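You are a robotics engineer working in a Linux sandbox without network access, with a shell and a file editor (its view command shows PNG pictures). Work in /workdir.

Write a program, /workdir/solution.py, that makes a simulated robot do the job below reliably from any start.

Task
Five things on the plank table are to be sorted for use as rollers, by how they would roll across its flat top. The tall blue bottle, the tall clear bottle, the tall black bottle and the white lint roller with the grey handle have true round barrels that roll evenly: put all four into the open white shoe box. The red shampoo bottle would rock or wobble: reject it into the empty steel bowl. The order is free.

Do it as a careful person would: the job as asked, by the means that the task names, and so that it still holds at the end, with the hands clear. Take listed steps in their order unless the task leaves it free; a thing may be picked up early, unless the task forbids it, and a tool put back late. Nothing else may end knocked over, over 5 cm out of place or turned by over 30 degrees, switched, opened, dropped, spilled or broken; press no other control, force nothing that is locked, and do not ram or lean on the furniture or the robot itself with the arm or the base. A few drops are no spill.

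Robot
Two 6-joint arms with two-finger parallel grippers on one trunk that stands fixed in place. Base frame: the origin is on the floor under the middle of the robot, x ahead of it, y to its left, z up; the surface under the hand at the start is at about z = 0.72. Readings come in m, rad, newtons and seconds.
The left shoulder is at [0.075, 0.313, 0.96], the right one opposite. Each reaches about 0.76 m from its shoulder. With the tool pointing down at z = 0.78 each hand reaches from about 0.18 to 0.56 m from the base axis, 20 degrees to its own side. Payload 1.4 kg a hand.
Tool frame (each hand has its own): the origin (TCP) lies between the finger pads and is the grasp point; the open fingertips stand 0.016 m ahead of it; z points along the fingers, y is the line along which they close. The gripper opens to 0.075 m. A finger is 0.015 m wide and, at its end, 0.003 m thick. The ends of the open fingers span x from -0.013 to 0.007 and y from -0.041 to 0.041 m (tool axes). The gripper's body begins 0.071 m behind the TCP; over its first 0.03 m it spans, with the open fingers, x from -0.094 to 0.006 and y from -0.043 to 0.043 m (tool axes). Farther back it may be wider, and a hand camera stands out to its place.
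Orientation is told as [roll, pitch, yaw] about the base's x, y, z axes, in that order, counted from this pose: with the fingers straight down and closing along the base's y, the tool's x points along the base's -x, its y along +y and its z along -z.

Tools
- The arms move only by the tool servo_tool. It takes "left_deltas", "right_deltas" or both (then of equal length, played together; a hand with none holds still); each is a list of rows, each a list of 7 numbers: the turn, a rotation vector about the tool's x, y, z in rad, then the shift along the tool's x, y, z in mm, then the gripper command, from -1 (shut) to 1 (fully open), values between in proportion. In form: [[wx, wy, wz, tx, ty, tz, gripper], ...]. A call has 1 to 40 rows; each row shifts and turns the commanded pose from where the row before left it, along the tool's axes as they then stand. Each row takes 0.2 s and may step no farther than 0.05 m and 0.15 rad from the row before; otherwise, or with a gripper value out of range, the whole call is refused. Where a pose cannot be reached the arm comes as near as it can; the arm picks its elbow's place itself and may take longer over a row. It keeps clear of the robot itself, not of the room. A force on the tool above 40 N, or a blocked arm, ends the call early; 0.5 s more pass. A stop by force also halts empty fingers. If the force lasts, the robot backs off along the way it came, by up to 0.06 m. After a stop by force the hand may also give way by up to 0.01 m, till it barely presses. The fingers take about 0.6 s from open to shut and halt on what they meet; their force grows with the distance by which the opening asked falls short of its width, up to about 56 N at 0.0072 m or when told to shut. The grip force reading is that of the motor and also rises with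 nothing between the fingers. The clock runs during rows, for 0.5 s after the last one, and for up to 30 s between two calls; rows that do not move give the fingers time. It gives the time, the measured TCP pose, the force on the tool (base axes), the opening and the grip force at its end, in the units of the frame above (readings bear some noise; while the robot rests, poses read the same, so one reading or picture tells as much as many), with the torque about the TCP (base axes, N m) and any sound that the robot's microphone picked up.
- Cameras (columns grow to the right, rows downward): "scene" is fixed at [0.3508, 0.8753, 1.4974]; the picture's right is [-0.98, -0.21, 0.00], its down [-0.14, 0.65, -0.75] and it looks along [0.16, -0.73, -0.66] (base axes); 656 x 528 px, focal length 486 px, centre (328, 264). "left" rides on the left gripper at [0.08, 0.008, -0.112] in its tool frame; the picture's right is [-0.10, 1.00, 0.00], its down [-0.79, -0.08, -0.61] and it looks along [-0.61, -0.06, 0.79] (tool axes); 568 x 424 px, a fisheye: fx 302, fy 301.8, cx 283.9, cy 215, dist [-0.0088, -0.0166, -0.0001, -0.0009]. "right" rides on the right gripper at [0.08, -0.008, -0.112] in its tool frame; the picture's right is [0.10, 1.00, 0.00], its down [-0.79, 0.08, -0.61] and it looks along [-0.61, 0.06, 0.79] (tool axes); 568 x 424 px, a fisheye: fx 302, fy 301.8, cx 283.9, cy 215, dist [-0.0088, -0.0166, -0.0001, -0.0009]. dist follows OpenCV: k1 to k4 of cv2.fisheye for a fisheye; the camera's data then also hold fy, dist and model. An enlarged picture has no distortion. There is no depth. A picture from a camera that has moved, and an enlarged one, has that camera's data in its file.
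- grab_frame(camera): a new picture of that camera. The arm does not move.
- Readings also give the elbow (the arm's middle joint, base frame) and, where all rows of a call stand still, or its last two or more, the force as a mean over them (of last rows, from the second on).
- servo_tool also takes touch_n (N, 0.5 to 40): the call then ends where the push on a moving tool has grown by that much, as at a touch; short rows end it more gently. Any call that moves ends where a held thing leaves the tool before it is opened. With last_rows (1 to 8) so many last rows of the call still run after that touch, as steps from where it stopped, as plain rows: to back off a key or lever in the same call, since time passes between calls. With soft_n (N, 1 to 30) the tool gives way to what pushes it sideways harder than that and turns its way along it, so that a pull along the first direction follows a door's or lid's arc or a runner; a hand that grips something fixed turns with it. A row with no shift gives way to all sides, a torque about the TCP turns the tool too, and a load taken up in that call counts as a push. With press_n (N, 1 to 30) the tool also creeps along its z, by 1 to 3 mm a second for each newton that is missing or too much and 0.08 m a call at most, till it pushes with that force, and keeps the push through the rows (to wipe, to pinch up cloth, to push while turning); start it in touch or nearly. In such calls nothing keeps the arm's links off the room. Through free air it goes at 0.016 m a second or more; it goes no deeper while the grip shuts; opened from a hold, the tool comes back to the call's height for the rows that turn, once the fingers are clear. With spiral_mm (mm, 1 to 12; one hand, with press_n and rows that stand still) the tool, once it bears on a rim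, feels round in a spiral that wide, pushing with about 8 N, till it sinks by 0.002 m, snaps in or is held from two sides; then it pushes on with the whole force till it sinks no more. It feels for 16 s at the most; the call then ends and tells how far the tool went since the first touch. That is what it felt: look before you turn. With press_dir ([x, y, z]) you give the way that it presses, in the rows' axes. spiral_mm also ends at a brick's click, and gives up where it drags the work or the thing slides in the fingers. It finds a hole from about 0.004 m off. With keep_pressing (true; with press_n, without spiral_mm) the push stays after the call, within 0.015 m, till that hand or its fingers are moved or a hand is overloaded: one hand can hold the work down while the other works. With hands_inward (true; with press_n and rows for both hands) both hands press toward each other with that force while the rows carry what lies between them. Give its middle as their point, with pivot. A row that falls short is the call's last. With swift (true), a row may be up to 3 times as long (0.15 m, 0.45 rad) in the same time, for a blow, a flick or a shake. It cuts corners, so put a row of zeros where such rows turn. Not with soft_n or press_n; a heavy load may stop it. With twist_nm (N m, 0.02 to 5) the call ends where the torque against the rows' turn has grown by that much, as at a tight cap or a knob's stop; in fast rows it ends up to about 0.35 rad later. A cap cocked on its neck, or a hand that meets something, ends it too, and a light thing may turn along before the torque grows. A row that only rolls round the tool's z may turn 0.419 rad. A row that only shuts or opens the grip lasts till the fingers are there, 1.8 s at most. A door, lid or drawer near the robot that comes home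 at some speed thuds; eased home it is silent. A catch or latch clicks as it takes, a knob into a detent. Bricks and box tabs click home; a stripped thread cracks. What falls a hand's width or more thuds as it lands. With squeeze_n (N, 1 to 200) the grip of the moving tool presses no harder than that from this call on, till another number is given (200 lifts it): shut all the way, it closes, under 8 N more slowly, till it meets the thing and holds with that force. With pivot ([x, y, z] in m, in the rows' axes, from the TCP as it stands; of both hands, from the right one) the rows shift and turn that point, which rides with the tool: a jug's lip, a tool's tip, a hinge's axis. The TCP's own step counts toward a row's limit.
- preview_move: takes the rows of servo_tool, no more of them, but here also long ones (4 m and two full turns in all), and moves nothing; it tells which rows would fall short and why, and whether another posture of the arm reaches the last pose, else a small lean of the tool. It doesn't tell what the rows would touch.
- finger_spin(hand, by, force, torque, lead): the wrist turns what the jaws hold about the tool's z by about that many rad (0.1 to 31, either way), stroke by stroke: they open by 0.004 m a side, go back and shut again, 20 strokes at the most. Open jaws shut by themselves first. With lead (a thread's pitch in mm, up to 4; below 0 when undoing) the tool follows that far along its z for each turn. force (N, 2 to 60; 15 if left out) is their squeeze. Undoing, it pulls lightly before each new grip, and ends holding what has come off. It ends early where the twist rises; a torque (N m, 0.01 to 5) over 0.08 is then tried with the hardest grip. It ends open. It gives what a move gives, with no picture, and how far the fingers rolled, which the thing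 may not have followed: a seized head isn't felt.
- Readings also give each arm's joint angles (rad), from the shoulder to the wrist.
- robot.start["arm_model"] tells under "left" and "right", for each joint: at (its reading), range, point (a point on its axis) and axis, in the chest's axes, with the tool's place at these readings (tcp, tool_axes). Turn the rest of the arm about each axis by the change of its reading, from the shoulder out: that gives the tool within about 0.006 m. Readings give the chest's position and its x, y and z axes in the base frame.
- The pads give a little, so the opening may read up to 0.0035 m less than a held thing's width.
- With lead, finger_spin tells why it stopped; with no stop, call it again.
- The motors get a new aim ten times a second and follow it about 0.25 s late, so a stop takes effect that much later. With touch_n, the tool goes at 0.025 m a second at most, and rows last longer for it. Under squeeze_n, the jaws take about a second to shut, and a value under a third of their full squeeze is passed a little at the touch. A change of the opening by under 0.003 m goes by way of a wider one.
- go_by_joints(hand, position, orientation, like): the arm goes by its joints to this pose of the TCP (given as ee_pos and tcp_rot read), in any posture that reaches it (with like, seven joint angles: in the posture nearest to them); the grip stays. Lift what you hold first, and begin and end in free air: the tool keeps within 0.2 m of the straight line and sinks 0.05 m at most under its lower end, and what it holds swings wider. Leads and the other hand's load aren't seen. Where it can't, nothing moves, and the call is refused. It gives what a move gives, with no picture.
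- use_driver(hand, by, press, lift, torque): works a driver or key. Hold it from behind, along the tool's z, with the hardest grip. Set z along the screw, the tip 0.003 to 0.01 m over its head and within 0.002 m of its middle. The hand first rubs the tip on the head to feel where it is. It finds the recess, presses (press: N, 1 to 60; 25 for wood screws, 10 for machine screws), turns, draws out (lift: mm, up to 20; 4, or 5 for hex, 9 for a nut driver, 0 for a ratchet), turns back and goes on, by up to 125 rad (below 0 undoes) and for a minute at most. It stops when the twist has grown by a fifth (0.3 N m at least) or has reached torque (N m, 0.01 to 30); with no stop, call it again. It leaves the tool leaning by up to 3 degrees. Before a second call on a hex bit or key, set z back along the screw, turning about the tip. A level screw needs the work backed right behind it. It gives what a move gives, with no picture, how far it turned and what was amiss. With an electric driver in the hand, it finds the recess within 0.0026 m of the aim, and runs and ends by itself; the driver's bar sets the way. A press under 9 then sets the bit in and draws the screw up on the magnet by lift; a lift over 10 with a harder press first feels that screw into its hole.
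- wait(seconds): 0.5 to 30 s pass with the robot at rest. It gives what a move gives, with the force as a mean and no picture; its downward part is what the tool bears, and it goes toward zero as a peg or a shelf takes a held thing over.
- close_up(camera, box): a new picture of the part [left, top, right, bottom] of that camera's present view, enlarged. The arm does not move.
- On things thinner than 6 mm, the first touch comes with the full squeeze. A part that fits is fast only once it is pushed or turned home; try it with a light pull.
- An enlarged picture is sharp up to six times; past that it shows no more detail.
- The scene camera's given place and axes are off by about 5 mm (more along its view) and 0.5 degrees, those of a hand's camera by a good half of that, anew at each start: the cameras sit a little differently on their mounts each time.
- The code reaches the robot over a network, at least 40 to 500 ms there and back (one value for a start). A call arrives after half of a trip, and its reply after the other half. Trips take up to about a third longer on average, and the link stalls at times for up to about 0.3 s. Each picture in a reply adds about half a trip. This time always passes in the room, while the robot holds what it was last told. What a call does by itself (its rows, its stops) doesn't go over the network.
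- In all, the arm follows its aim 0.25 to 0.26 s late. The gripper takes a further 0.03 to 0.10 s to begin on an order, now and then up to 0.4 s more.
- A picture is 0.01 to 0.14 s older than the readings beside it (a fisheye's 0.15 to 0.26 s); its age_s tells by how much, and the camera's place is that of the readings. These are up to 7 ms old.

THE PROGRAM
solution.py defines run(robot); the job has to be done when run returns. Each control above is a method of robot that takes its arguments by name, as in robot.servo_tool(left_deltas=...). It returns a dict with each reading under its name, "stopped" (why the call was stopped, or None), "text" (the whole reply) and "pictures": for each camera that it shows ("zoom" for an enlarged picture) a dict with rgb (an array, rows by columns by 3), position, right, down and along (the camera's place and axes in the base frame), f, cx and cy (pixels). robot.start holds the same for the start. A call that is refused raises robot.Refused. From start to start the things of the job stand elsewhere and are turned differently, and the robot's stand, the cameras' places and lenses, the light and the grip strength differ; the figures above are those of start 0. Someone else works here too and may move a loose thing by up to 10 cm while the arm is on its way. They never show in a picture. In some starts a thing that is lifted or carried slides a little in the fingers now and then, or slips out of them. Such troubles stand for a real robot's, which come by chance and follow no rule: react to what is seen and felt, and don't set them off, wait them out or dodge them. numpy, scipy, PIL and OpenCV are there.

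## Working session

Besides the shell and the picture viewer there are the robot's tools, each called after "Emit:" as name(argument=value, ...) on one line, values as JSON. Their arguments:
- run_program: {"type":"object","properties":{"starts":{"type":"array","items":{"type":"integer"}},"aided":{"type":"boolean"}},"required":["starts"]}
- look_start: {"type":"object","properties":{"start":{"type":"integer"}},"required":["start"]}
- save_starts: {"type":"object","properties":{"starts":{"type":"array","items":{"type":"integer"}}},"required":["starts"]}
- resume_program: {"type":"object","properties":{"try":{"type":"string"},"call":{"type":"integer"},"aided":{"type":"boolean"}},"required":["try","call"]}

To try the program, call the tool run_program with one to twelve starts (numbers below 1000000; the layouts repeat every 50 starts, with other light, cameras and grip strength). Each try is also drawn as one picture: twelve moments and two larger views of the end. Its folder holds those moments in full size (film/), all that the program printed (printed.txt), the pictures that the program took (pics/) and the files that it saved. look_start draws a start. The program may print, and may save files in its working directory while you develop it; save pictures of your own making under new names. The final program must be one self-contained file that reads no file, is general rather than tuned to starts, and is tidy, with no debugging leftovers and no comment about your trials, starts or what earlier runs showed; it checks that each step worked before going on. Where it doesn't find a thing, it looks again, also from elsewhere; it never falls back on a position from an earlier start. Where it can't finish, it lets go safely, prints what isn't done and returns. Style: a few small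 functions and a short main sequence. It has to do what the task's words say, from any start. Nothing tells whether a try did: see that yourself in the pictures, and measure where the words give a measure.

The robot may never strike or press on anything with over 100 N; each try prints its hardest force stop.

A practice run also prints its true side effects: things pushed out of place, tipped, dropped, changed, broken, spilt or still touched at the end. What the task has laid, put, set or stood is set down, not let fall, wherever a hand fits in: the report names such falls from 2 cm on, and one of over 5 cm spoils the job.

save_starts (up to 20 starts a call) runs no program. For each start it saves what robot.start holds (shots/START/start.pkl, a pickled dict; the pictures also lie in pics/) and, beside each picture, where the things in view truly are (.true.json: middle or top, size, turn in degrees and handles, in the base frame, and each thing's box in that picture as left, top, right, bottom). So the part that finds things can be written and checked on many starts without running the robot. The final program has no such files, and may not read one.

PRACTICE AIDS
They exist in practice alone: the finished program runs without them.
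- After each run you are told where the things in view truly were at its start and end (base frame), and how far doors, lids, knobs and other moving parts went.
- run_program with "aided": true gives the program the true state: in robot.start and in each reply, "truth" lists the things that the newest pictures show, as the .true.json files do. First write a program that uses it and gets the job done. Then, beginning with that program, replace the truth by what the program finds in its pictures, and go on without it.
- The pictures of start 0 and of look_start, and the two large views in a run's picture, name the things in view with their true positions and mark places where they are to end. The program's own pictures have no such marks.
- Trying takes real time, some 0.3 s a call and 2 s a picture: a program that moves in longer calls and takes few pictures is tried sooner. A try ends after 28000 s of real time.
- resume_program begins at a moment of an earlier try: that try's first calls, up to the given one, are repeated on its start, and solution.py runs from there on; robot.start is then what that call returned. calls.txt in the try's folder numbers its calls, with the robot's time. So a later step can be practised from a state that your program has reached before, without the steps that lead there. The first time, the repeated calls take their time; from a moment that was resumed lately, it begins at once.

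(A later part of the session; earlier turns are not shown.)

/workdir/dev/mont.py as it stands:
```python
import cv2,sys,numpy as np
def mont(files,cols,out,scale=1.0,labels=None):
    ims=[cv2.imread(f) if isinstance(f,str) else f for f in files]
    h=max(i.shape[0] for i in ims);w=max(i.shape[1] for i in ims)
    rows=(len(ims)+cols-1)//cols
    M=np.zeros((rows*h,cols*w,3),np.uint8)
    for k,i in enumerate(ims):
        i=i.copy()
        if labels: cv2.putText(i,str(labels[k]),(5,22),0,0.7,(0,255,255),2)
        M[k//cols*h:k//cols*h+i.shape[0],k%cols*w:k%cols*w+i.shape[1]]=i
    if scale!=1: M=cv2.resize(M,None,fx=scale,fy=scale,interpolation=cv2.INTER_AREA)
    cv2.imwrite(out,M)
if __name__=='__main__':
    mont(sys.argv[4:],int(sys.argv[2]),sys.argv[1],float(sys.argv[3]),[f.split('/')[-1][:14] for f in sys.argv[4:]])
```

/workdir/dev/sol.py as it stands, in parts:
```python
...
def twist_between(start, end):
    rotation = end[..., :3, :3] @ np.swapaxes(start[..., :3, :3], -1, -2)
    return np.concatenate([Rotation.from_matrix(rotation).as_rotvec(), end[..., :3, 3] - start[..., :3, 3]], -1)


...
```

```bash
cd /workdir/dev; cat p2.py
```

```text
# ---------------------------------------------------------------- moving

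class Setback(Exception):
    """A step that didn't work; the job goes on from a fresh look."""


def read_pose(reply, name):
    pose = shift(reply[name + "_ee_pos"])
    pose[:3, :3] = Rotation.from_euler("xyz", reply[name + "_tcp_rot"]).as_matrix() @ np.diag([-1, 1, -1])
    return pose


class Arm:
    """An arm and the mount of its camera. error: six joint offsets, then the hand's play in its own frame."""

    PLAY = np.array([0.005] * 3 + [0.002] * 3)

    def __init__(self, robot, name, side):
        self.robot, self.name, self.side = robot, name, side
        self.error, self.cov = np.zeros(12), np.diag([0.02, 0.025, 0.035, 0.045, 0.03, 0.05, *self.PLAY]) ** 2
        self.note(robot.start)
        self.aim, self.opening, self.lookout = self.reading, OPEN, None

    def note(self, reply):
        self.reading, self.width = read_pose(reply, self.name), reply[self.name + "_gripper_width"]

    def pose(self, error=None):
        """Where the hand truly is."""
        error = self.error if error is None else error
        joints = joints_for(self.side, self.reading) + error[..., :6]
        return chain(self.side, joints)[-1] @ nudge(np.eye(4), error[..., 6:])

    def as_read(self, pose):
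        """What the readings show when the hand truly has this pose."""
        joints = joints_for(self.side, pose @ invert(nudge(np.eye(4), self.error[6:])))
        return chain(self.side, joints - self.error[:6])[-1]

    def correction(self, error):
        return self.pose(error) @ invert(self.reading)

    def loosen(self):
        self.error[6:] = self.cov[6:] = self.cov[:, 6:] = 0
        self.cov += np.diag([0.001] * 6 + list(self.PLAY)) ** 2

    def joints(self):
        return joints_for(self.side, self.pose())

    def balls(self, steps):
        return arm_balls(self.side, self.joints(), self.width, steps)

    def send(self, aims, **options):
        """Lead the commanded pose through these aims, a row for each; returns why it was stopped, if it was."""
        aims, self.lookout = np.concatenate([self.aim[None], aims, aims[-1:]]), None
        steps = invert(aims[:-1]) @ aims[1:]
        rows = np.column_stack([Rotation.from_matrix(steps[:, :3, :3]).as_rotvec(), 1000 * steps[:, :3, 3],
                                np.full(len(steps), 2 * self.opening / OPEN - 1)])
        for first in range(0, len(rows), 40):
            reply = self.robot.servo_tool(**{self.name + "_deltas": rows[first:first + 40].tolist()}, **options)
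            self.note(reply)
            if reply["stopped"]:
                break
        self.aim = aims[apart(aims, self.reading).argmin() if reply["stopped"] else -1]
        if "out of reach" in reply["text"] or apart(self.aim, self.reading) > 0.035:
            self.aim = self.reading
        return reply["stopped"]

    def follow(self, way):
        """Go along way(s), s from 0 to 1, in short rows that start and end gently."""
        for count in range(1, 200):
            aims = way((1 - np.cos(np.linspace(0, np.pi, count + 1))) / 2)
            steps = twist_between(aims[:-1], aims[1:])
            if norm(steps[:, :3]).max() < 0.12 and norm(steps[:, 3:]).max() < 0.03:
                break
        stopped = self.send(aims[1:])
        if stopped:
            raise Setback(stopped)

    def glide(self, aim):
        start, twist = self.aim, twist_between(self.aim, aim)
        self.follow(lambda s: nudge(start, s[:, None] * twist))

    def settle(self, pose, tolerance=0.004):
        """Go straight to a pose, then make up for what the soft joints leave over."""
        wanted = self.as_read(pose)
        for _ in range(4):
            if apart(self.reading, wanted) > tolerance:
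                self.glide(nudge(self.aim, twist_between(self.reading, wanted)))
        if apart(self.reading, wanted) > 0.012:
            raise Setback(f"the {self.name} hand doesn't get where it should")

    def lower(self, depth, force):
        """Go straight down until something pushes back; tells whether it did."""
        return bool(self.send(shift(-np.linspace(0, depth, int(depth / 0.004) + 2)[1:, None] * Z) @ self.aim, touch_n=force))

    def grip(self, opening):
        self.opening = opening
        self.send(self.aim[None])


# ---------------------------------------------------------------- keeping track

class Scene:
    def __init__(self, robot):
        self.robot = robot
        self.arms = [Arm(robot, "left", 1), Arm(robot, "right", -1)]
        self.mounts = [Mount("scene", robot.start["pictures"]["scene"])] + self.arms
        self.box = Box("shoe box", (0.311, 0.191, 0.116))
        self.bowl = Round("steel bowl", [(0, 0.058), (0.05, 0.088), (0.054, 0.097), (0.056, 0.097)], [(0, WHITE)],
                          [(0.0545, 1), (0.0545, -1)], hollow=True)
        self.shampoo = bottle("red shampoo bottle", 0.151, 0.101, 0.034, 0.015, RED)
        self.roller = lint_roller("lint roller")
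        clear = bottle("clear bottle", 0.201, 0.132, 0.0297, 0.016, GREY)
        black = bottle("black bottle", 0.221, 0.145, 0.0297, 0.016, BLACK)
        blue = bottle("blue bottle", 0.241, 0.157, 0.0297, 0.016, BLUE)
        self.jobs = [self.shampoo, clear, black, blue, self.roller]
        self.things = [blue, self.shampoo, self.bowl, self.box, black, self.roller, clear]
        self.held = self.holder = self.in_hand = None
        self.clutter, self.edge = np.zeros((0, 4)), AREA[1]

    def known(self, but=None):
        return [thing for thing in self.things if thing.pose is not None and thing is not but]

    def vessel(self, thing):
        return self.bowl if thing is self.shampoo else self.box

    def within(self, point, measure):
        """measure(vessel) for points in the box or bowl, 0 for points elsewhere."""
        return sum(measure(vessel) * vessel.contains(point) for vessel in self.known() if vessel.hollow) + 0 * point[..., 0]

    def room(self, arm, thing):
        others = [balls_of(other, other.pose) for other in self.known(but=thing)]
        return Room(np.vstack([self.clutter, *others, *(other.balls(2) for other in self.arms if other is not arm)]))

    def cover(self, views, things):
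        arms = [arm.balls(6) for arm in self.arms]
        for thing in things:
            balls = np.vstack(arms + [balls_of(other, other.pose) for other in self.known(but=thing)])
            for view in views:
                view.cover(thing, balls)

    def guesses(self, thing):
        """Batches of places to try a thing at, the likeliest first, each with the spread to refine it by."""
        def spots(step, headings, tilts):
            return grid(np.arange(*AREA[:2], step), np.arange(*AREA[2:], step), headings, tilts)

        if thing is self.box:
            yield spots(0.02, np.arange(0, np.pi, 0.13), [0]), [0.008, 0.008, 0.05, 0]
        elif thing is not self.roller:
            yield spots(0.009, [0], [0]), [0.004, 0.004, 0, 0]
        if not thing.hollow:
            yield spots(0.02, np.arange(0, 2 * np.pi, 0.26), [np.pi / 2]), [0.008, 0.008, 0.1, 0]
            leaning = spots(0.02, np.arange(0, 2 * np.pi, 0.35), [0.3, 0.55, 0.8, 1.05, 1.3, 1.85, 2.1])
            leaning = leaning[self.within(leaning[:, :3], lambda vessel: 1) > 0]
            if len(leaning):
                yield leaning, [0.008, 0.008, 0.12, 0.1]

    def search(self, views, thing):
        """The best pose for a thing anywhere on the table, and the evidence for it."""
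        def poses(places):
            return resting(thing, places, TABLE + self.within(places[..., :3], lambda vessel: FLOOR * (not thing.hollow)))

        def score(places, fineness):
            tried = poses(places)
            taken = sum(ramp(norm(middle(thing, tried) - middle(other)), 0.05, 0.03)
                        for other in self.known(but=thing) if not (thing.hollow or other.hollow))
            return evidence(views, thing, tried, 0.008 * fineness) - taken

        found = (-1.0, None)
        for places, spread in self.guesses(thing):
            place = climb(score, places, np.diag(spread))[None]
            found = max(found, (score(place, 0.3)[0], poses(place)[0]), key=lambda pair: pair[0])
            if found[0] > 0.2 * len(views):
                break
        return found

    def follow_held(self, views):
        """Find how the held thing has swung about the pads and slid along itself."""
        def poses(slips):
            return hand @ turn(Y, slips[..., 0]) @ self.in_hand @ shift(slips[..., 1:] * Z)

        def score(slips, fineness):
            return evidence(views, self.held, poses(slips), 0.006 * fineness) - 0.15 * norm(slips * [1, 20])

        hand = self.holder.pose()
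        slips = grid(np.linspace(-1.5, 1.5, 61), np.linspace(-0.024, 0.024, 13))
        self.held.pose = poses(climb(score, slips, np.diag([0.02, 0.002]), keep=16))

    def play(self, thing):
        """How far a fit may turn and shift a thing: one that stands or lies stays on its floor."""
        if thing is self.held or 0.05 < abs(thing.pose[2, 2]) < 0.999:
            return np.array([0.05] * 3 + [0.005] * 3)
        return np.array([1e-4, 1e-4, 0.05, 0.01, 0.01, 1e-4])

    def update(self, views, things):
        """Look for those of the things that these views don't show where they were."""
        for thing in things:
            self.cover(views, [thing])
            shown, matched = (1, 0.35) if thing.pose is None else tally(views, thing, thing.pose, 0.004)
            if thing is self.held:
                self.follow_held(views)
            elif matched < 0.45 * shown and shown > 0.3:
                value, pose = self.search(views, thing)
                if value > max(matched - 0.35 * shown, 0) + 0.15:
                    thing.pose = pose
                elif matched < 0.2 * shown:
                    thing.pose = None

    def refine(self, views, prior):
        self.cover(views, self.known())
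        return fit(views, {thing: self.play(thing) for thing in self.known()}, prior)

    def take_in(self, views):
        for view in views:
            view.mount.loosen()
        prior = {view.mount: view.mount.error.copy() for view in views}
        if self.held:
            self.held.pose = self.holder.pose() @ self.in_hand
        if len(self.known()) < 3:
            self.update(views[:1], self.things[:4])
        if self.known(but=self.held):
            self.cover(views, self.known())
            for view in views:
                view.mount.error = align(view, self.known(but=self.held))
            self.refine(views, prior)
        self.update(views, self.things)
        for mount, cov in self.refine(views, prior).items():
            mount.cov = cov
        if self.held:
            self.in_hand = invert(self.holder.pose()) @ self.held.pose
        self.views = views

    def look(self):
        self.take_in([View(self.robot.grab_frame(camera=mount.name)["pictures"][mount.name], mount) for mount in self.mounts])

    def note_clutter(self):
        """Put balls round and over what is vividly coloured in all views of it, and is none of the things."""
        points = grid(np.arange(*AREA[:2], 0.02), np.arange(*AREA[2:], 0.02), TABLE + np.arange(0.02, 0.12, 0.03))
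        self.cover(self.views, [None])
        shown = vivid = 0
        for view in self.views:
            index = view.index(view.pixels(apply(invert(view.camera()), points)))
            shown += view.depths[None][index] > 2
            vivid += (view.depths[None][index] > 2) * view.tints[VIVID][index]
        points = points[(shown > 1) & (vivid == shown)]
        points = np.vstack([points, points + (points[:, 2:] - TABLE) * 0.6 * Z])
        self.clutter = np.column_stack([points, np.full(len(points), 0.018)])
        self.edge = min([self.edge] + [middle(thing)[0] for thing in self.known()])
```

```bash
cd /workdir/dev; cat p3.py p4.py
```

```text
# ---------------------------------------------------------------- planning

ROOMY, GOOD, TIGHT = 0.024, 0.013, 0.006


class Room:
    """How far each point of the work space is from the nearest of these balls."""

    LOW, CELLS, STEP, RANGE = np.array([0.1, -0.75, 0.7]), np.array([175, 300, 110]), 0.005, 0.075

    def __init__(self, balls):
        self.gaps = np.full(self.CELLS, self.RANGE, np.float32)
        for *centre, radius in balls:
            low, high = (self.cell(np.array(centre) + side * (radius + self.RANGE)) for side in (-1, 1))
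            x, y, z = (np.float32(self.LOW[k] + self.STEP * np.arange(low[k], high[k]) - centre[k]) ** 2 for k in range(3))
            part = self.gaps[tuple(map(slice, low, high))]
            np.minimum(part, np.sqrt(x[:, None, None] + y[:, None] + z) - np.float32(radius), out=part)

    def cell(self, points):
        return np.clip((points - self.LOW) / self.STEP + 0.5, 0, self.CELLS - 1).astype(int)

    def clearance(self, balls):
        return (self.gaps[tuple(np.moveaxis(self.cell(balls[..., :3]), -1, 0))] - balls[..., 3]).min(-1)

    def ease(self, arm, joints, opening):
        """The margin that an arm has to things, to the table and to its joints' limits, in m."""
        balls = arm_balls(arm.side, joints, opening)
        over_table = (balls[..., 2] - balls[..., 3]).min(-1) - TABLE
        return np.min([self.clearance(balls), 4 * over_table, 0.15 * slack(joints - arm.error[:6])], 0)


def grips_of(thing):
    """Tool poses in a thing's frame, and the opening that each needs."""
    heights, angles = grid(thing.holds, np.radians([-20, -5, 10, 25, 40, 55, 125, 140, 155, 170, 185])).T
    grips = shift(heights[:, None] * Z) @ turn(Y, np.pi / 2 + angles) @ shift(0.003 * X)
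    return grips, np.minimum(2 * thing.radius(heights) + 0.034, OPEN)


def rise(scene, thing, poses):
    """How far a thing goes straight up from these poses, or comes straight down to them."""
    return 0.05 + scene.within(middle(thing, poses), lambda vessel: vessel.length - 0.025)


def access(scene, room, arm, thing, poses, grips, openings):
    """For each pose of a thing and each grip: the tool pose that best takes it there or leaves it, and its margin."""
    tools = poses[:, None, None] @ turn(Z, np.arange(0, 2 * np.pi, np.pi / 14)) @ grips[:, None]
    lifts = shift(rise(scene, thing, poses)[:, None, None] * np.linspace(0, 1, 3)[:, None] * Z)
    free = room.clearance(balls_of(thing, lifts @ poses[:, None])).min(-1) + 0.008
    margins = np.where((slack(joints_for(arm.side, tools)) > 0) & (free > 0)[:, None, None], free[:, None, None], -1)
    for grip, opening in enumerate(openings):
        pose, spin = np.nonzero(margins[:, grip] > 0)
        tool = tools[pose, grip, spin][:, None]
        joints = joints_for(arm.side, np.concatenate([lifts[pose] @ tool, tool @ shift([[0, 0, -BACK / 2], [0, 0, -BACK]])], 1))
        margin = np.minimum(room.ease(arm, joints, opening).min(-1), np.minimum(free[pose], ROOMY))
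        margins[pose, grip, spin] = margin - 0.001 * norm(joints[:, 0, 4:])
    best = margins.argmax(-1)
    return np.take_along_axis(tools, best[..., None, None, None], 2)[:, :, 0], margins.max(-1)


def goals_for(scene, thing):
    """The poses that a thing may end in, and a small bonus for those that keep the box's handiest corner free."""
    vessel = scene.vessel(thing)
    if thing is scene.shampoo:
        local = shift(grid([-0.01, 0, 0.01], [-0.01, 0, 0.01], [0]))
        return vessel.pose @ shift(FLOOR * Z) @ local, -0.3 * norm(local[:, :3, 3])
    if thing is scene.roller:
        corners = grid([-1, 1], [-1, 1], [0])
        local = turn(unit(np.cross(Z, corners)), 0.28)
        local[:, :2, 3] = corners[:, :2] * (vessel.half - thing.width - 0.014) - 0.104 * local[:, :2, 2]
        local[:, 2, 3] = 0.003
        return vessel.pose @ shift(FLOOR * Z) @ local, np.zeros(4)
    x, y = vessel.half - thing.width - 0.02
    poses = vessel.pose @ shift(grid(np.linspace(-x, x, 11), np.linspace(-y, y, 4), [FLOOR]))
    corners = apply(vessel.pose, grid([-1, 1], [-1, 1], [0]) * [*vessel.half, 0])
    far = norm(poses[:, :3, 3] - corners[norm(corners - base_of(1)).argmin()])
    return poses, FAR * (far - far.max()) - 0.015 * (far < 0.14)


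def stages_for(scene, thing):
    """Poses on the table close to where a thing lies, turned every way."""
    places = grid(np.arange(-2, 3) * 0.035, np.arange(-2, 3) * 0.035, np.arange(0, 2 * np.pi, np.pi / 8), [np.pi / 2])
    places[:, :2] += middle(thing)[:2]
    poses = resting(thing, places)
    return poses[np.minimum(poses[:, 0, 3], places[:, 0]) > scene.edge]


def merit(margins, bonus):
    return np.where(margins > TIGHT, margins + bonus[:, None], -1)


def plan_for(scene, thing):
    """How to move a thing: (merit, arm, tool pose, opening, stages). With stages it is only laid handier."""
    grips, openings = grips_of(thing)
    rooms = [scene.room(arm, thing) for arm in scene.arms]

    def reach(poses):
        tools, margins = zip(*(access(scene, room, arm, thing, poses, grips, openings) for room, arm in zip(rooms, scene.arms)))
        return np.array(tools), np.array(margins)

    def plan(margins, stages):
        arm, grip = np.unravel_index(margins.argmax(), margins.shape)
        return margins.max(), scene.arms[arm], tools[arm, 0, grip], openings[grip], stages

    tools, now = reach(thing.pose[None])
    goals, bonus = goals_for(scene, thing)
    ends = reach(goals)[1]
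    direct = plan(merit(np.minimum(now, ends), bonus).max(1), None)
    if direct[0] > GOOD or thing.pose[2, 2] > 0.9:
        return direct
    stages = stages_for(scene, thing)
    between = reach(stages)[1]
    onward = np.minimum(between, ends.max(1, keepdims=True)).max((0, 2)) - 0.02 * norm(middle(thing, stages) - middle(thing))
    staged = plan(merit(np.minimum(now, between), onward - ROOMY).max(1), (stages, onward - ROOMY))
    return staged if staged[0] > direct[0] + 0.004 else direct


def choose(scene, things):
    """The first of the things that has a good plan, else the one with the best; the roller goes in last if it can."""
    options = []
    for thing in things:
        if thing is not scene.roller or not options:
            plan = plan_for(scene, thing)
            options += [(thing, *plan)] * bool(plan[0] > -0.03)
            if plan[0] > GOOD:
                break
    if not options:
        raise Setback("nothing that is left can be reached")
    return max(options, key=lambda option: option[1])


def travel(scene, arm, end):
    """Go to a pose by the joints, on a way that is bent round whatever stands between."""
    room, offsets = scene.room(arm, scene.held), arm.error[:6]
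    start, goal = joints_for(arm.side, np.array([arm.aim, arm.as_read(end)])) + offsets

    def joints(bends, s):
        waves = np.sin(np.pi * s[:, None] * [1, 2, 3])
        return start + s[:, None] * (goal - start) + waves @ bends.reshape(*bends.shape[:-1], 3, 6)

    def margins(bends):
        way = joints(bends, np.linspace(0, 1, 28)[1:-1])
        margin = room.ease(arm, way, max(arm.width, arm.opening))
        if scene.held:
            load = balls_of(scene.held, chain(arm.side, way)[-1] @ scene.in_hand)
            margin = np.min([margin, room.clearance(load) + 0.004, (load[..., 2] - load[..., 3]).min(-1) - TABLE + 0.01], 0)
        return margin

    def score(bends, _):
        return -((1 - margins(bends) / 0.03).clip(0) ** 2).sum(-1) - 0.05 * dot(bends / scale, bends / scale)

    def keeps(margin):
        return margins(bends).min() >= min(margin, *margins(bends)[[0, -1]])

    bends, scale = np.zeros(18), np.outer([1, 0.5, 0.25], [0.15, 0.2, 0.25, 0.3, 0.25, 0.2]).ravel()
    for wanted in (0.028, 0.02, 0.015, TIGHT):
        if not keeps(wanted):
            bends = climb(score, np.vstack([bends, RANDOM.normal(size=(500, 18)) * scale]), 0.4 * np.diag(scale), 6, 24)
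    if not keeps(0.002):
        raise Setback(f"the {arm.name} arm finds no free way")
    arm.follow(lambda s: chain(arm.side, joints(bends, s) - offsets)[-1])


# ---------------------------------------------------------------- the job

LOOKOUTS = [(0.30, 0.28, 1.10, -0.25, 0.4), (0.40, 0.16, 1.13, -0.1, 0.55), (0.42, 0.38, 1.09, -0.8, 0.5)]


def go_to_lookout(scene, number):
    x, y, z, heading, lean = LOOKOUTS[number]
    for arm in scene.arms:
        if arm.lookout != number:
            arm.opening = OPEN
            travel(scene, arm, shift([x, y * arm.side, z]) @ turn(Z, heading * arm.side) @ turn(Y, np.pi - lean))
            arm.lookout = number


def survey(scene):
    """Look over the table with the hands clear; from elsewhere too if something is missing."""
    for number in range(len(LOOKOUTS)):
        go_to_lookout(scene, number)
        scene.look()
        if len(scene.known()) == len(scene.things):
            break
    scene.note_clutter()
    go_to_lookout(scene, 0)


def check_in_place(thing, planned, seen):
    if thing.pose is None or apart(planned, seen()) > 0.025:
        raise Setback(f"the {thing.name} is not where it was")


def let_go(scene, arm, opening):
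    scene.held = None
    arm.grip(opening)
    arm.glide(arm.aim @ shift(-BACK * Z))


def take(scene, arm, thing, tool, opening):
    grip, arm.opening = invert(thing.pose) @ tool, opening
    travel(scene, arm, tool @ shift(-BACK * Z))
    scene.look()
    check_in_place(thing, tool, lambda: thing.pose @ grip)
    try:
        arm.settle(thing.pose @ grip @ shift(-BACK * Z))
        arm.settle(thing.pose @ grip)
        scene.look()
        check_in_place(thing, tool, lambda: thing.pose @ grip)
        arm.settle(thing.pose @ grip, 0.0025)
        arm.grip(0)
        if abs(arm.width + 0.002 - 2 * thing.radius(grip[2, 3])) > 0.009:
            raise Setback(f"the fingers missed the {thing.name}")
    except Setback:
        let_go(scene, arm, opening)
        raise
    scene.held, scene.holder, scene.in_hand = thing, arm, invert(grip)
    arm.glide(shift((rise(scene, thing, thing.pose) + 0.01) * Z) @ arm.aim)


def put(scene, arm, thing, opening, targets):
    """Carry the held thing over the best of the target poses and set it down there."""
    scene.look()
    poses, bonus = targets()
    tools, margins = access(scene, scene.room(arm, thing), arm, thing, poses, invert(scene.in_hand)[None], [opening])
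    best = merit(margins, bonus).argmax()
    if margins[best, 0] <= TIGHT:
        raise Setback(f"there is no room for the {thing.name}")
    spin, height = invert(poses[best]) @ tools[best, 0] @ scene.in_hand, rise(scene, thing, poses[best])

    def tool():
        return targets()[0][best] @ spin @ invert(scene.in_hand)

    travel(scene, arm, shift(height * Z) @ tool())
    scene.look()
    check_in_place(scene.vessel(thing), tools[best, 0], tool)
    arm.settle(shift(height * Z) @ tool())
    if not set_down(scene, arm, tool):
        arm.settle(shift(height * Z) @ tool())
        raise Setback(f"the {thing.name} doesn't come down")
    thing.pose = targets()[0][best] @ spin
    let_go(scene, arm, opening)


def set_down(scene, arm, tool):
    """Lower the held thing till its floor bears it; tells whether it got there."""
    def left():
        return tool()[:3, 3] - arm.pose()[:3, 3]

    for _ in range(3):
        if left()[2] < -0.035:
            arm.lower(-left()[2] - 0.025, 12)
        if left()[2] > -0.045:
            arm.glide(shift(left() * [1, 1, 0]) @ arm.aim)
            arm.lower(0.015 - left()[2], 4)
        if left()[2] < -0.008:
            scene.look()
        if left()[2] > -0.008:
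            return True
    return False


def move(scene, thing, _, arm, tool, opening, stages):
    """Take a thing to its vessel, or to a handier pose on the table; failing that, put it back."""
    def onward():
        if scene.vessel(thing).pose is None:
            raise Setback(f"the {scene.vessel(thing).name} is out of sight")
        return stages or goals_for(scene, thing)

    origin = thing.pose[None], np.zeros(1)
    take(scene, arm, thing, tool, opening)
    for targets in [onward] * 4 + [lambda: origin] * 2:
        try:
            return put(scene, arm, thing, opening, targets)
        except Setback as setback:
            if arm.width < 0.01 or not scene.held:
                raise
            print(setback)
    arm.lower(thing.pose[2, 3] - TABLE, 6)
    let_go(scene, arm, opening)


def is_done(scene, thing):
    vessel = scene.vessel(thing)
    return thing.pose is not None and vessel.pose is not None and vessel.contains(middle(thing))


def run(robot):
    scene = Scene(robot)
    for _ in range(8):
        try:
            survey(scene)
            left = [thing for thing in scene.jobs if not is_done(scene, thing)]
            if not left:
                return print("All five things are sorted.")
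            move(scene, *choose(scene, [t for t in left if t.pose is not None and scene.vessel(t).pose is not None]))
        except Setback as setback:
            print(setback)
            scene.held = None
    print("Not done:", ", ".join(thing.name for thing in scene.jobs if not is_done(scene, thing)))
```

```bash
cd /workdir/dev; cat wrap.py util.py mk.py build.py calls.py; cat e1.py; ls ../runs
```

```text
# ================================================================ DEV LOGGING
import pickle, time, sys, copy
_NAMES={'blue bottle':'empty blue bottle','black bottle':'empty black bottle','clear bottle':'empty clear bottle','steel bowl':'bright steel rinse bowl'}
_LOG={'n':0,'truth':{}}
def _state(sc):
    return dict(poses={t.name:None if t.pose is None else t.pose.copy() for t in sc.things},
        mounts={m.name:{k:copy.deepcopy(v) for k,v in vars(m).items() if k!='robot'} for m in sc.mounts},
        held=sc.held and sc.held.name,holder=sc.holder and sc.holder.name,in_hand=sc.in_hand,clutter=sc.clutter,edge=sc.edge,
        extra={t.name:{k:copy.deepcopy(v) for k,v in vars(t).items() if k in('doubt','sure')} for t in sc.things})
class _Robot:
    def __init__(s,r): s.r=r; s.start=r.start; s.Refused=r.Refused; s.t=0; s.pics={}
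    def __getattr__(s,k):
        def call(**kw):
            out=getattr(s.r,k)(**kw); s.t=out.get('t',s.t)
            for o in out.get('truth') or []: _LOG['truth'][o['name']]=o
            s.pics.update(out.get('pictures') or {})
            if k=='servo_tool':
                h='left' if 'left_deltas' in kw else 'right'
                _LOG.setdefault('calls',[]).append((out['t'],h,len(kw[h+'_deltas']),kw.get('touch_n'),out[h+'_ee_pos'],out[h+'_gripper_width'],out[h+'_wrist_force'],out['stopped'],out['text']))
                if 'out of reach' in out['text']: _say('REACH',[l for l in out['text'].split('\n') if 'out of reach' in l][0][:250])
                if out['stopped'] and 'as much as was asked' not in out['stopped']: _say('STOP',out['stopped'])
            return out
        return call
def _say(*a):
    with open('dev.txt','a') as f: print('%5.1f'%_LOG['robot'].t,*a,file=f)
_look=Scene.look
def _look2(sc):
    before=_state(sc);_LOG['truth']={};t0=time.process_time();_look(sc);n=_LOG['n'];_LOG['n']+=1
    tag=sys._getframe(1).f_code.co_name
    pickle.dump(dict(tag=tag,before=before,after=_state(sc),pics=dict(sc.robot.pics),truth=_LOG['truth']),open('look%02d.pkl'%n,'wb'))
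    out=[]
    for t in sc.things:
        o=_LOG['truth'].get(_NAMES.get(t.name,t.name))
        if t.pose is None: out.append(t.name[:3]+' ---');continue
        sh,m=tally(sc.views,t,t.pose,.003)
        e='%d,%d,%d'%tuple((middle(t)-o['centre'])*1000) if o else '%d,%d,%d'%tuple(middle(t)*1000)
        out.append('%s %s %.1f/%d'%(t.name[:3],e,sh,100*m/max(sh,1e-6)))
    _say('L%02d'%n,tag[:6],'%.0fs'%(time.process_time()-t0),'|'.join(out))
Scene.look=_look2
_move=move
def move(sc,thing,m,arm,tool,opening,stages):
    g=invert(thing.pose)@tool
    _say('MOVE',thing.name,arm.name,'merit %.0f'%(m*1000),'h %.3f'%g[2,3],'gamma %.0f'%np.degrees(np.arctan2(-g[2,2],-g[2,0])),'staged' if stages else '')
    return _move(sc,thing,m,arm,tool,opening,stages)
_let_go=let_go
def let_go(sc,arm,opening):
    if sc.held: _say('RELEASE',sc.held.name,'at',((arm.pose()@sc.in_hand)[:3,3]*1000).round(),'goal',(sc.held.pose[:3,3]*1000).round(),'w',arm.width)
    return _let_go(sc,arm,opening)
_init=Setback.__init__
def _init2(s,*a): _say('SETBACK',*a);_init(s,*a)
Setback.__init__=_init2
_run=run
def run(robot):
    _LOG['robot']=_Robot(robot);t0=time.time()
    pickle.dump(robot.start,open('start.pkl','wb'))
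    try: _run(_LOG['robot'])
    finally:
        pickle.dump(_LOG.get('calls'),open('calls.pkl','wb'));_say('END real %.0fs cpu %.0fs'%(time.time()-t0,time.process_time()))
import sys,json,pickle,time
sys.path.insert(0,'/workdir/dev');sys.path.insert(0,'/workdir')
import numpy as np,cv2
np.set_printoptions(suppress=True,linewidth=220)
from mont import mont
NAMES={'blue bottle':'empty blue bottle','black bottle':'empty black bottle','clear bottle':'empty clear bottle','steel bowl':'bright steel rinse bowl'}
def truth_of(s):
    T={}
    for c in('scene','left','right'):
        for o in json.load(open(f'/workdir/shots/{s}/pics/000_{c}.true.json'))['things']: T[o['name']]=o
    return T
class Fake:
    def __init__(s,d): s.start=d
def overlay(S,sc,view,z=1):
    im=(255*(view.rgb[...,::-1]/255.)**.7).astype(np.uint8);im=cv2.resize(im,None,fx=z,fy=z,interpolation=cv2.INTER_CUBIC)
    sc.cover([view],sc.known())
    for t in sc.known():
        _,px,n,far,shown,tint=view.trace(t,S.invert(view.camera())@t.pose)
        for (u,v),s,c in zip(px,shown,tint):
            if abs(u)<2000 and abs(v)<2000: cv2.circle(im,(int(((u+.5)*z-.5)*16),int(((v+.5)*z-.5)*16)),20 if s else 10,((0,255,0) if c>.5 else (0,255,255)) if s else (0,0,255),-1,cv2.LINE_AA,4)
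    return im
def true_pose(S,t,o):
    c=np.array(o['centre']);y=np.radians(o['yaw'])
    if t.name=='lint roller': return S.resting(t,np.array([c[0],c[1],y+np.pi,np.pi/2]))
    return S.shift([c[0],c[1],.72])@S.turn(S.Z,y if t.name=='shoe box' else 0.)
def restore(S,start,st,only_readings=False):
    import copy
    sc=S.Scene(Fake(start));by={t.name:t for t in sc.things}
    for m in sc.mounts:
        for k,v in st['mounts'][m.name].items():
            if not only_readings or k in('reading','width','aim','opening'): setattr(m,k,copy.deepcopy(v))
    if not only_readings:
        for t in sc.things:
            t.pose=st['poses'][t.name]
            for k,v in st.get('extra',{}).get(t.name,{}).items(): setattr(t,k,v)
        sc.held=by.get(st['held']);sc.holder={a.name:a for a in sc.arms}.get(st['holder']);sc.in_hand=st['in_hand'];sc.clutter=st['clutter'];sc.edge=st['edge']
    return sc
def report(S,sc,T):
    out=[]
    for t in sc.things:
        o=T.get(NAMES.get(t.name,t.name))
        if t.pose is None: out.append(t.name[:3]+' ---');continue
        sh,m=S.tally(sc.views,t,t.pose,.003)
        e='%d,%d'%tuple((S.middle(t)-o['centre'])[:2]*1000) if o else '?'
        out.append('%s %s %.1f/%d'%(t.name[:3],e,sh,100*m/max(sh,1e-6)))
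    return '|'.join(out)
def surveys():
    import glob
    out=[]
    for f in sorted(glob.glob('/workdir/runs/008*/survey.pkl')):
        start,data=pickle.load(open(f,'rb'));s=int(f.split('start')[1].split('/')[0])
        out.append((s,start,data,truth_of(s%50)))
    for f in sorted(glob.glob('/workdir/runs/*/look00.pkl')):
        s=int(f.split('start')[1].split('/')[0])
        if s not in [o[0] for o in out] and s%50<30: out.append((s,pickle.load(open(f.replace('look00','start'),'rb')),[pickle.load(open(f,'rb'))],truth_of(s%50)))
    return out
import sys
from build import build
src=build()
if 'clean' not in sys.argv: src+=open('/workdir/dev/wrap.py').read()
for f in sys.argv[1:]:
    if f.endswith('.py'): src+=open(f).read()
open('/workdir/solution.py','w').write(src)
import os
def build():
    src=''.join(open(f'/workdir/dev/{p}.py').read() for p in('p1','p2','p3','p4') if os.path.exists(f'/workdir/dev/{p}.py'))
    open('/workdir/dev/sol.py','w').write(src)
    return src
import pickle,sys
C=pickle.load(open(f'/workdir/runs/{sys.argv[1]}/calls.pkl','rb'))
for c in C:
    if float(sys.argv[2])<=c[0]<=float(sys.argv[3]): print(c[0],c[1][0],c[2],c[3],c[4],c[5],c[6],(c[7] or '')[11:17])


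def run(robot):
    robot=_LOG['robot']=_Robot(robot)
    sc=Scene(robot);data=[];T={}
    for n in range(3):
        go_to_lookout(sc,n)
        pics={m.name:robot.grab_frame(camera=m.name)['pictures'][m.name] for m in sc.mounts}
        data.append(dict(before=_state(sc),pics=pics,truth=dict(_LOG['truth'])))
    pickle.dump((robot.start,data),open('survey.pkl','wb'))
    go_to_lookout(sc,0)
    arm=sc.arms[0];log=[]
    def rec(tag): log.append((tag,arm.aim.copy(),arm.reading.copy(),_LOG['calls'][-1][6],_LOG['calls'][-1][7]))
    P=shift([.66,.12,1.13])@turn(Z,-.3)@turn(Y,np.pi-1.15)
    travel(sc,arm,P);rec('arrive')
    for k in range(2): arm.send(arm.aim[None]);rec('still')
    def ramp_to(d,n,**kw): arm.send(shift(np.linspace(0,1,n+1)[1:,None]*np.array(d))@arm.aim,**kw)
    for n in (1,4):
        for d in ([0,0,-.008],[0,0,-.008],[0,0,.008],[0,0,.008],[.006,0,0],[-.006,0,0],[0,.006,0]):
            ramp_to(d,n);rec('%d %s'%(n,d))
    for k in range(3): ramp_to([0,0,-.03],6);rec('down30')
    for k in range(2): ramp_to([0,0,-.01],3);rec('down10')
    ramp_to([0,0,.11],6);rec('up')
    ramp_to([0,0,-.1],25,touch_n=20);rec('touch20')
    pickle.dump(log,open('dyn.pkl','wb'))
003_start13
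004_start16
004_start22
005_start10
005_start13
006_start10
007_start10
007_start2
007_start4
008_start1
008_start11
008_start15
008_start16
008_start19
008_start21
008_start22
008_start23
008_start24
008_start25
```

```bash
cd /workdir/dev; cat > t13.py <<'E'
from util import *
import sol as S,glob
for f in sorted(glob.glob('/workdir/runs/008*/dyn.pkl'))[:3]:
    log=pickle.load(open(f,'rb'));print(f)
    a0=r0=None
    for tag,a,r,F,st in log:
        if a0 is None:a0,r0=a,r
        print('%-22s aim d %s read d %s  read-aim %s rot %s F %s'%(tag,((a-a0)[:3,3]*1000).round(1),((r-r0)[:3,3]*1000).round(1),((r-a)[:3,3]*1000).round(1),(S.twist_between(a,r)[:3]*1000).round(),F),st or '')
        a0,r0=a,r
E
python3 t13.py
```

```text
/workdir/runs/008_start1/dyn.pkl
arrive                 aim d [0. 0. 0.] read d [0. 0. 0.]  read-aim [-1.4  2.3 -0.2] rot [-12.   7.   1.] F [-6.0, 3.2, -3.6] 
still                  aim d [0. 0. 0.] read d [ 0.  -0.1  0. ]  read-aim [-1.4  2.2 -0.2] rot [-12.   7.   1.] F [-7.3, 2.7, -3.2] 
still                  aim d [0. 0. 0.] read d [ 0.  -0.1  0.1]  read-aim [-1.4  2.1 -0.1] rot [-12.   7.   1.] F [-6.8, 2.8, -3.1] 
1 [0, 0, -0.008]       aim d [ 0.  0. -8.] read d [  3.7  -1.1 -28.1]  read-aim [  2.3   1.  -20.2] rot [ 0. 49.  2.] F [7.8, -1.5, 2.7] 
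1 [0, 0, -0.008]       aim d [ 0.  0. -8.] read d [-1.1 -0.1 -2.3]  read-aim [  1.2   0.9 -14.5] rot [-4. 32.  2.] F [8.4, -3.2, 2.7] 
1 [0, 0, 0.008]        aim d [0. 0. 8.] read d [-1.4  0.5 17.9]  read-aim [-0.2  1.4 -4.6] rot [-12.   9.  -0.] F [-4.7, 2.3, -3.6] 
1 [0, 0, 0.008]        aim d [0. 0. 8.] read d [-1.1 -0.2 15.8]  read-aim [-1.3  1.2  3.2] rot [-16.  -7.  -0.] F [-6.7, 2.5, -3.9] 
1 [0.006, 0, 0]        aim d [6. 0. 0.] read d [ 6.1 -1.5 -5.8]  read-aim [-1.2 -0.3 -2.6] rot [-12.   7.  -1.] F [-8.3, 1.8, -5.1] 
1 [-0.006, 0, 0]       aim d [-6.  0.  0.] read d [ -3.    0.  -14.7]  read-aim [  1.8  -0.3 -17.3] rot [-3. 36. -1.] F [9.9, -2.0, 4.6] 
1 [0, 0.006, 0]        aim d [0. 6. 0.] read d [-1.2  3.3  3.1]  read-aim [  0.6  -3.  -14.2] rot [-5. 33.  1.] F [13.0, -4.1, 5.0] 
4 [0, 0, -0.008]       aim d [ 0.  0. -8.] read d [-0.1  0.6 -9.6]  read-aim [  0.5  -2.4 -15.8] rot [-5. 36.  0.] F [7.8, -2.6, 2.4] 
4 [0, 0, -0.008]       aim d [ 0.  0. -8.] read d [-0.2  0.1 -8.1]  read-aim [  0.3  -2.3 -15.9] rot [-5. 32.  1.] F [7.0, -1.7, 3.0] 
4 [0, 0, 0.008]        aim d [0. 0. 8.] read d [-2.3  0.9 22.6]  read-aim [-2.  -1.4 -1.3] rot [-14.   2.   1.] F [-7.2, 1.8, -4.3] 
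4 [0, 0, 0.008]        aim d [0. 0. 8.] read d [0.3 0.  9. ]  read-aim [-1.7 -1.4 -0.3] rot [-15.   0.   1.] F [-6.7, 2.2, -5.0] 
4 [0.006, 0, 0]        aim d [6. 0. 0.] read d [ 6.5 -0.2  1.6]  read-aim [-1.2 -1.6  1.3] rot [-16.  -2.   1.] F [-7.4, 1.9, -3.1] 
4 [-0.006, 0, 0]       aim d [-6.  0.  0.] read d [ -3.3   0.6 -16.7]  read-aim [  1.5  -1.  -15.4] rot [-5. 35.  3.] F [-0.1, -0.1, -0.3] 
4 [0, 0.006, 0]        aim d [0. 6. 0.] read d [-0.8  3.7  0.7]  read-aim [  0.7  -3.3 -14.7] rot [-8. 33.  4.] F [13.9, -4.3, 6.2] 
down30                 aim d [  0.   0. -30.] read d [ -0.4   0.8 -31.1]  read-aim [  0.3  -2.5 -15.8] rot [-8. 33.  4.] F [7.9, -2.3, 2.6] 
down30                 aim d [  0.   0. -30.] read d [ -1.1  -0.1 -29.8]  read-aim [ -0.8  -2.6 -15.6] rot [-8. 33.  4.] F [7.5, -2.4, 1.9] 
down30                 aim d [  0.   0. -30.] read d [ -1.6   0.1 -28.4]  read-aim [ -2.4  -2.5 -14. ] rot [-8. 32.  4.] F [5.5, -1.0, 1.3] 
down10                 aim d [  0.   0. -10.] read d [-0.2  0.3 -9.7]  read-aim [ -2.6  -2.2 -13.7] rot [-9. 28.  4.] F [4.0, -1.7, 0.9] 
down10                 aim d [  0.   0. -10.] read d [ 0.  -0.5 -5.9]  read-aim [-2.6 -2.7 -9.6] rot [-10.  25.   4.] F [4.9, -1.7, 1.3] 
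up                     aim d [  0.   0. 110.] read d [  0.    1.9 117.5]  read-aim [-2.6 -0.8 -2.1] rot [-16.   5.   3.] F [-8.0, 1.4, -4.7] 
touch20                aim d [   0.    0. -100.] read d [  -1.2   -1.  -112.8]  read-aim [ -3.8  -1.8 -14.9] rot [-8. 32.  2.] F [6.8, -1.8, 0.6] 
/workdir/runs/008_start11/dyn.pkl
arrive                 aim d [0. 0. 0.] read d [0. 0. 0.]  read-aim [-6.4 -0.9 -4.3] rot [-12.  28. -13.] F [1.8, 1.2, -0.3] 
still                  aim d [0. 0. 0.] read d [ 0.1  0.  -0.4]  read-aim [-6.3 -0.9 -4.7] rot [-12.  28. -13.] F [-4.7, 1.6, -2.7] 
still                  aim d [0. 0. 0.] read d [0. 0. 0.]  read-aim [-6.3 -0.9 -4.7] rot [-12.  28. -13.] F [-3.8, 1.9, -1.7] 
1 [0, 0, -0.008]       aim d [ 0.  0. -8.] read d [  2.4  -1.4 -29.4]  read-aim [ -3.9  -2.3 -26.1] rot [  1.  73. -12.] F [9.8, -1.8, 3.6] 
1 [0, 0, -0.008]       aim d [ 0.  0. -8.] read d [-0.8 -0.2 -0.1]  read-aim [ -4.7  -2.5 -18.2] rot [ -4.  55. -13.] F [8.6, -2.1, 4.1] 
1 [0, 0, 0.008]        aim d [0. 0. 8.] read d [-1.4  0.7 20. ]  read-aim [-6.1 -1.8 -6.2] rot [-12.  26. -11.] F [-1.1, 0.8, 0.5] 
1 [0, 0, 0.008]        aim d [0. 0. 8.] read d [ 0.1 -0.1 10.1]  read-aim [-6.  -1.9 -4.1] rot [-13.  24. -11.] F [-8.9, 3.7, -4.7] 
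1 [0.006, 0, 0]        aim d [6. 0. 0.] read d [ 6.3 -0.8 -2.3]  read-aim [-5.7 -2.7 -6.4] rot [-11.  28. -11.] F [-10.7, 3.2, -5.4] 
1 [-0.006, 0, 0]       aim d [-6.  0.  0.] read d [ -2.9   0.2 -10.4]  read-aim [ -2.6  -2.5 -16.8] rot [ -5.  51. -13.] F [10.0, -2.8, 6.3] 
1 [0, 0.006, 0]        aim d [0. 6. 0.] read d [-1.6  3.4 -3.3]  read-aim [ -4.2  -5.1 -20.1] rot [ -3.  60. -10.] F [2.8, -0.9, 0.0] 
4 [0, 0, -0.008]       aim d [ 0.  0. -8.] read d [-0.3 -0.1 -8.7]  read-aim [ -4.5  -5.2 -20.8] rot [ -4.  60. -11.] F [7.1, -2.1, 3.4] 
4 [0, 0, -0.008]       aim d [ 0.  0. -8.] read d [ 0.4  0.5 -8.3]  read-aim [ -4.1  -4.7 -21.1] rot [-4. 59. -9.] F [8.3, -3.0, 3.1] 
4 [0, 0, 0.008]        aim d [0. 0. 8.] read d [-1.1  0.5 24.2]  read-aim [-5.2 -4.2 -4.9] rot [-14.  22.  -8.] F [-6.8, 1.8, -2.9] 
4 [0, 0, 0.008]        aim d [0. 0. 8.] read d [-1.9  0.4  8.5]  read-aim [-7.1 -3.8 -4.4] rot [-14.  22.  -8.] F [-8.0, 2.5, -3.5] 
4 [0.006, 0, 0]        aim d [6. 0. 0.] read d [ 6.2 -0.5  0. ]  read-aim [-6.9 -4.3 -4.4] rot [-15.  22.  -9.] F [-11.5, 3.2, -6.0] 
4 [-0.006, 0, 0]       aim d [-6.  0.  0.] read d [ -2.3   0.2 -17.5]  read-aim [ -3.2  -4.1 -21.9] rot [-3. 62. -7.] F [7.0, -3.0, 4.0] 
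4 [0, 0.006, 0]        aim d [0. 6. 0.] read d [-0.9  4.9  0. ]  read-aim [ -4.1  -5.2 -21.9] rot [-7. 61. -8.] F [2.0, -1.6, 1.1] 
down30                 aim d [  0.   0. -30.] read d [ -2.6  -0.4 -28.8]  read-aim [ -6.7  -5.6 -20.7] rot [-7. 60. -7.] F [7.2, -2.5, 3.0] 
down30                 aim d [  0.   0. -30.] read d [ -1.4   0.6 -29. ]  read-aim [ -8.1  -5.  -19.7] rot [-8. 56. -7.] F [6.6, -1.7, 1.8] 
down30                 aim d [  0.   0. -30.] read d [ -1.3   0.6 -32.1]  read-aim [ -9.4  -4.4 -21.8] rot [-8. 58. -7.] F [5.6, -1.9, 1.3] 
down10                 aim d [  0.   0. -10.] read d [-0.3 -0.5 -5.1]  read-aim [ -9.7  -4.9 -16.9] rot [-9. 53. -7.] F [4.6, -1.1, 1.1] 
down10                 aim d [  0.   0. -10.] read d [ -1.4   0.6 -11.1]  read-aim [-11.1  -4.3 -18. ] rot [-8. 56. -7.] F [5.0, -2.3, 0.2] 
up                     aim d [  0.   0. 110.] read d [  2.3  -0.2 123.2]  read-aim [-8.8 -4.5 -4.8] rot [-16.  29.  -9.] F [-11.0, 3.5, -7.0] 
touch20                aim d [   0.    0. -100.] read d [  -0.5    0.3 -114.9]  read-aim [ -9.3  -4.2 -19.7] rot [-8. 58. -7.] F [6.6, -2.0, 1.3] 
/workdir/runs/008_start15/dyn.pkl
arrive                 aim d [0. 0. 0.] read d [0. 0. 0.]  read-aim [ 0.6 -0.5  0.3] rot [-3.  6. -8.] F [-5.9, 2.4, -3.8] 
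still                  aim d [0. 0. 0.] read d [0.  0.  0.1]  read-aim [ 0.6 -0.5  0.4] rot [-3.  6. -8.] F [-6.1, 1.0, -3.4] 
still                  aim d [0. 0. 0.] read d [ 0.  -0.1  0. ]  read-aim [ 0.6 -0.6  0.4] rot [-3.  6. -8.] F [-7.2, 2.4, -4.2] 
1 [0, 0, -0.008]       aim d [ 0.  0. -8.] read d [  3.   -1.9 -28.1]  read-aim [  3.6  -2.5 -19.7] rot [ 4. 44. -7.] F [9.2, -1.9, 3.2] 
1 [0, 0, -0.008]       aim d [ 0.  0. -8.] read d [-0.8  0.  -0.3]  read-aim [  2.8  -2.5 -12. ] rot [-1. 27. -7.] F [7.8, -1.9, 3.4] 
1 [0, 0, 0.008]        aim d [0. 0. 8.] read d [-2.3  0.3 13.2]  read-aim [ 0.5 -2.2 -6.8] rot [-5. 12. -9.] F [-4.6, 1.4, -2.3] 
1 [0, 0, 0.008]        aim d [0. 0. 8.] read d [-0.6  0.7 15.1]  read-aim [-0.1 -1.5  0.3] rot [-9.  1. -7.] F [-9.7, 4.5, -5.1] 
1 [0.006, 0, 0]        aim d [6. 0. 0.] read d [ 6.  -0.3 -4.7]  read-aim [-0.1 -1.8 -4.4] rot [-6. 11. -7.] F [-3.0, 0.6, -2.2] 
1 [-0.006, 0, 0]       aim d [-6.  0.  0.] read d [ -3.6  -0.3 -10.5]  read-aim [  2.3  -2.1 -14.9] rot [ 0. 32. -7.] F [9.5, -2.7, 5.3] 
1 [0, 0.006, 0]        aim d [0. 6. 0.] read d [-1.2  2.9  0.2]  read-aim [  1.1  -5.2 -14.7] rot [-0. 32. -5.] F [5.0, -2.9, 1.7] 
4 [0, 0, -0.008]       aim d [ 0.  0. -8.] read d [ 0.3  0.9 -8.2]  read-aim [  1.4  -4.3 -14.9] rot [ 0. 34. -4.] F [-3.3, 0.5, -3.4] 
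4 [0, 0, -0.008]       aim d [ 0.  0. -8.] read d [ 0.5  0.1 -6.5]  read-aim [  1.9  -4.2 -13.4] rot [-0. 32. -4.] F [6.4, -1.6, 3.0] 
4 [0, 0, 0.008]        aim d [0. 0. 8.] read d [-1.9  1.1 18.8]  read-aim [ 0.  -3.1 -2.6] rot [-8.  7. -4.] F [-6.1, 0.7, -3.7] 
4 [0, 0, 0.008]        aim d [0. 0. 8.] read d [-0.3  0.3 11.1]  read-aim [-0.3 -2.8  0.5] rot [-9.  3. -4.] F [-6.7, 0.8, -4.3] 
4 [0.006, 0, 0]        aim d [6. 0. 0.] read d [ 6.  -0.8  0.4]  read-aim [-0.3 -3.6  0.9] rot [-10.   1.  -2.] F [-7.2, 0.6, -4.1] 
4 [-0.006, 0, 0]       aim d [-6.  0.  0.] read d [ -2.7   0.  -14.3]  read-aim [  3.   -3.6 -13.4] rot [-1. 31. -3.] F [7.1, -3.2, 3.1] 
4 [0, 0.006, 0]        aim d [0. 6. 0.] read d [-1.1  5.8 -1.7]  read-aim [  1.9  -3.8 -15.1] rot [-3. 35.  1.] F [-6.6, 1.9, -5.3] 
down30                 aim d [  0.   0. -30.] read d [ -0.6  -1.  -29.4]  read-aim [  1.3  -4.8 -14.5] rot [-3. 33. -1.] F [-1.9, -0.7, -2.0] 
down30                 aim d [  0.   0. -30.] read d [ -0.7   0.9 -29.9]  read-aim [  0.6  -3.9 -14.4] rot [-3. 35. -1.] F [7.0, -3.0, 1.3] 
down30                 aim d [  0.   0. -30.] read d [ -0.5  -0.1 -29.1]  read-aim [  0.1  -4.  -13.5] rot [-4. 31. -1.] F [7.0, -1.9, 1.5] 
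down10                 aim d [  0.   0. -10.] read d [-0.4 -0.3 -9.3]  read-aim [ -0.3  -4.3 -12.8] rot [-4. 31. -1.] F [6.3, -1.5, 1.6] 
down10                 aim d [  0.   0. -10.] read d [-0.4  0.4 -9.5]  read-aim [ -0.7  -3.9 -12.3] rot [-4. 31. -1.] F [6.3, -0.9, 1.6] 
up                     aim d [  0.   0. 110.] read d [ -1.2   1.4 122. ]  read-aim [-1.9 -2.5 -0.3] rot [-11.   6.  -1.] F [-7.1, 1.3, -5.0] 
touch20                aim d [   0.    0. -100.] read d [  -0.2   -0.5 -113.1]  read-aim [ -2.1  -3.  -13.4] rot [-5. 31. -1.] F [6.0, -1.5, 1.3] 
```

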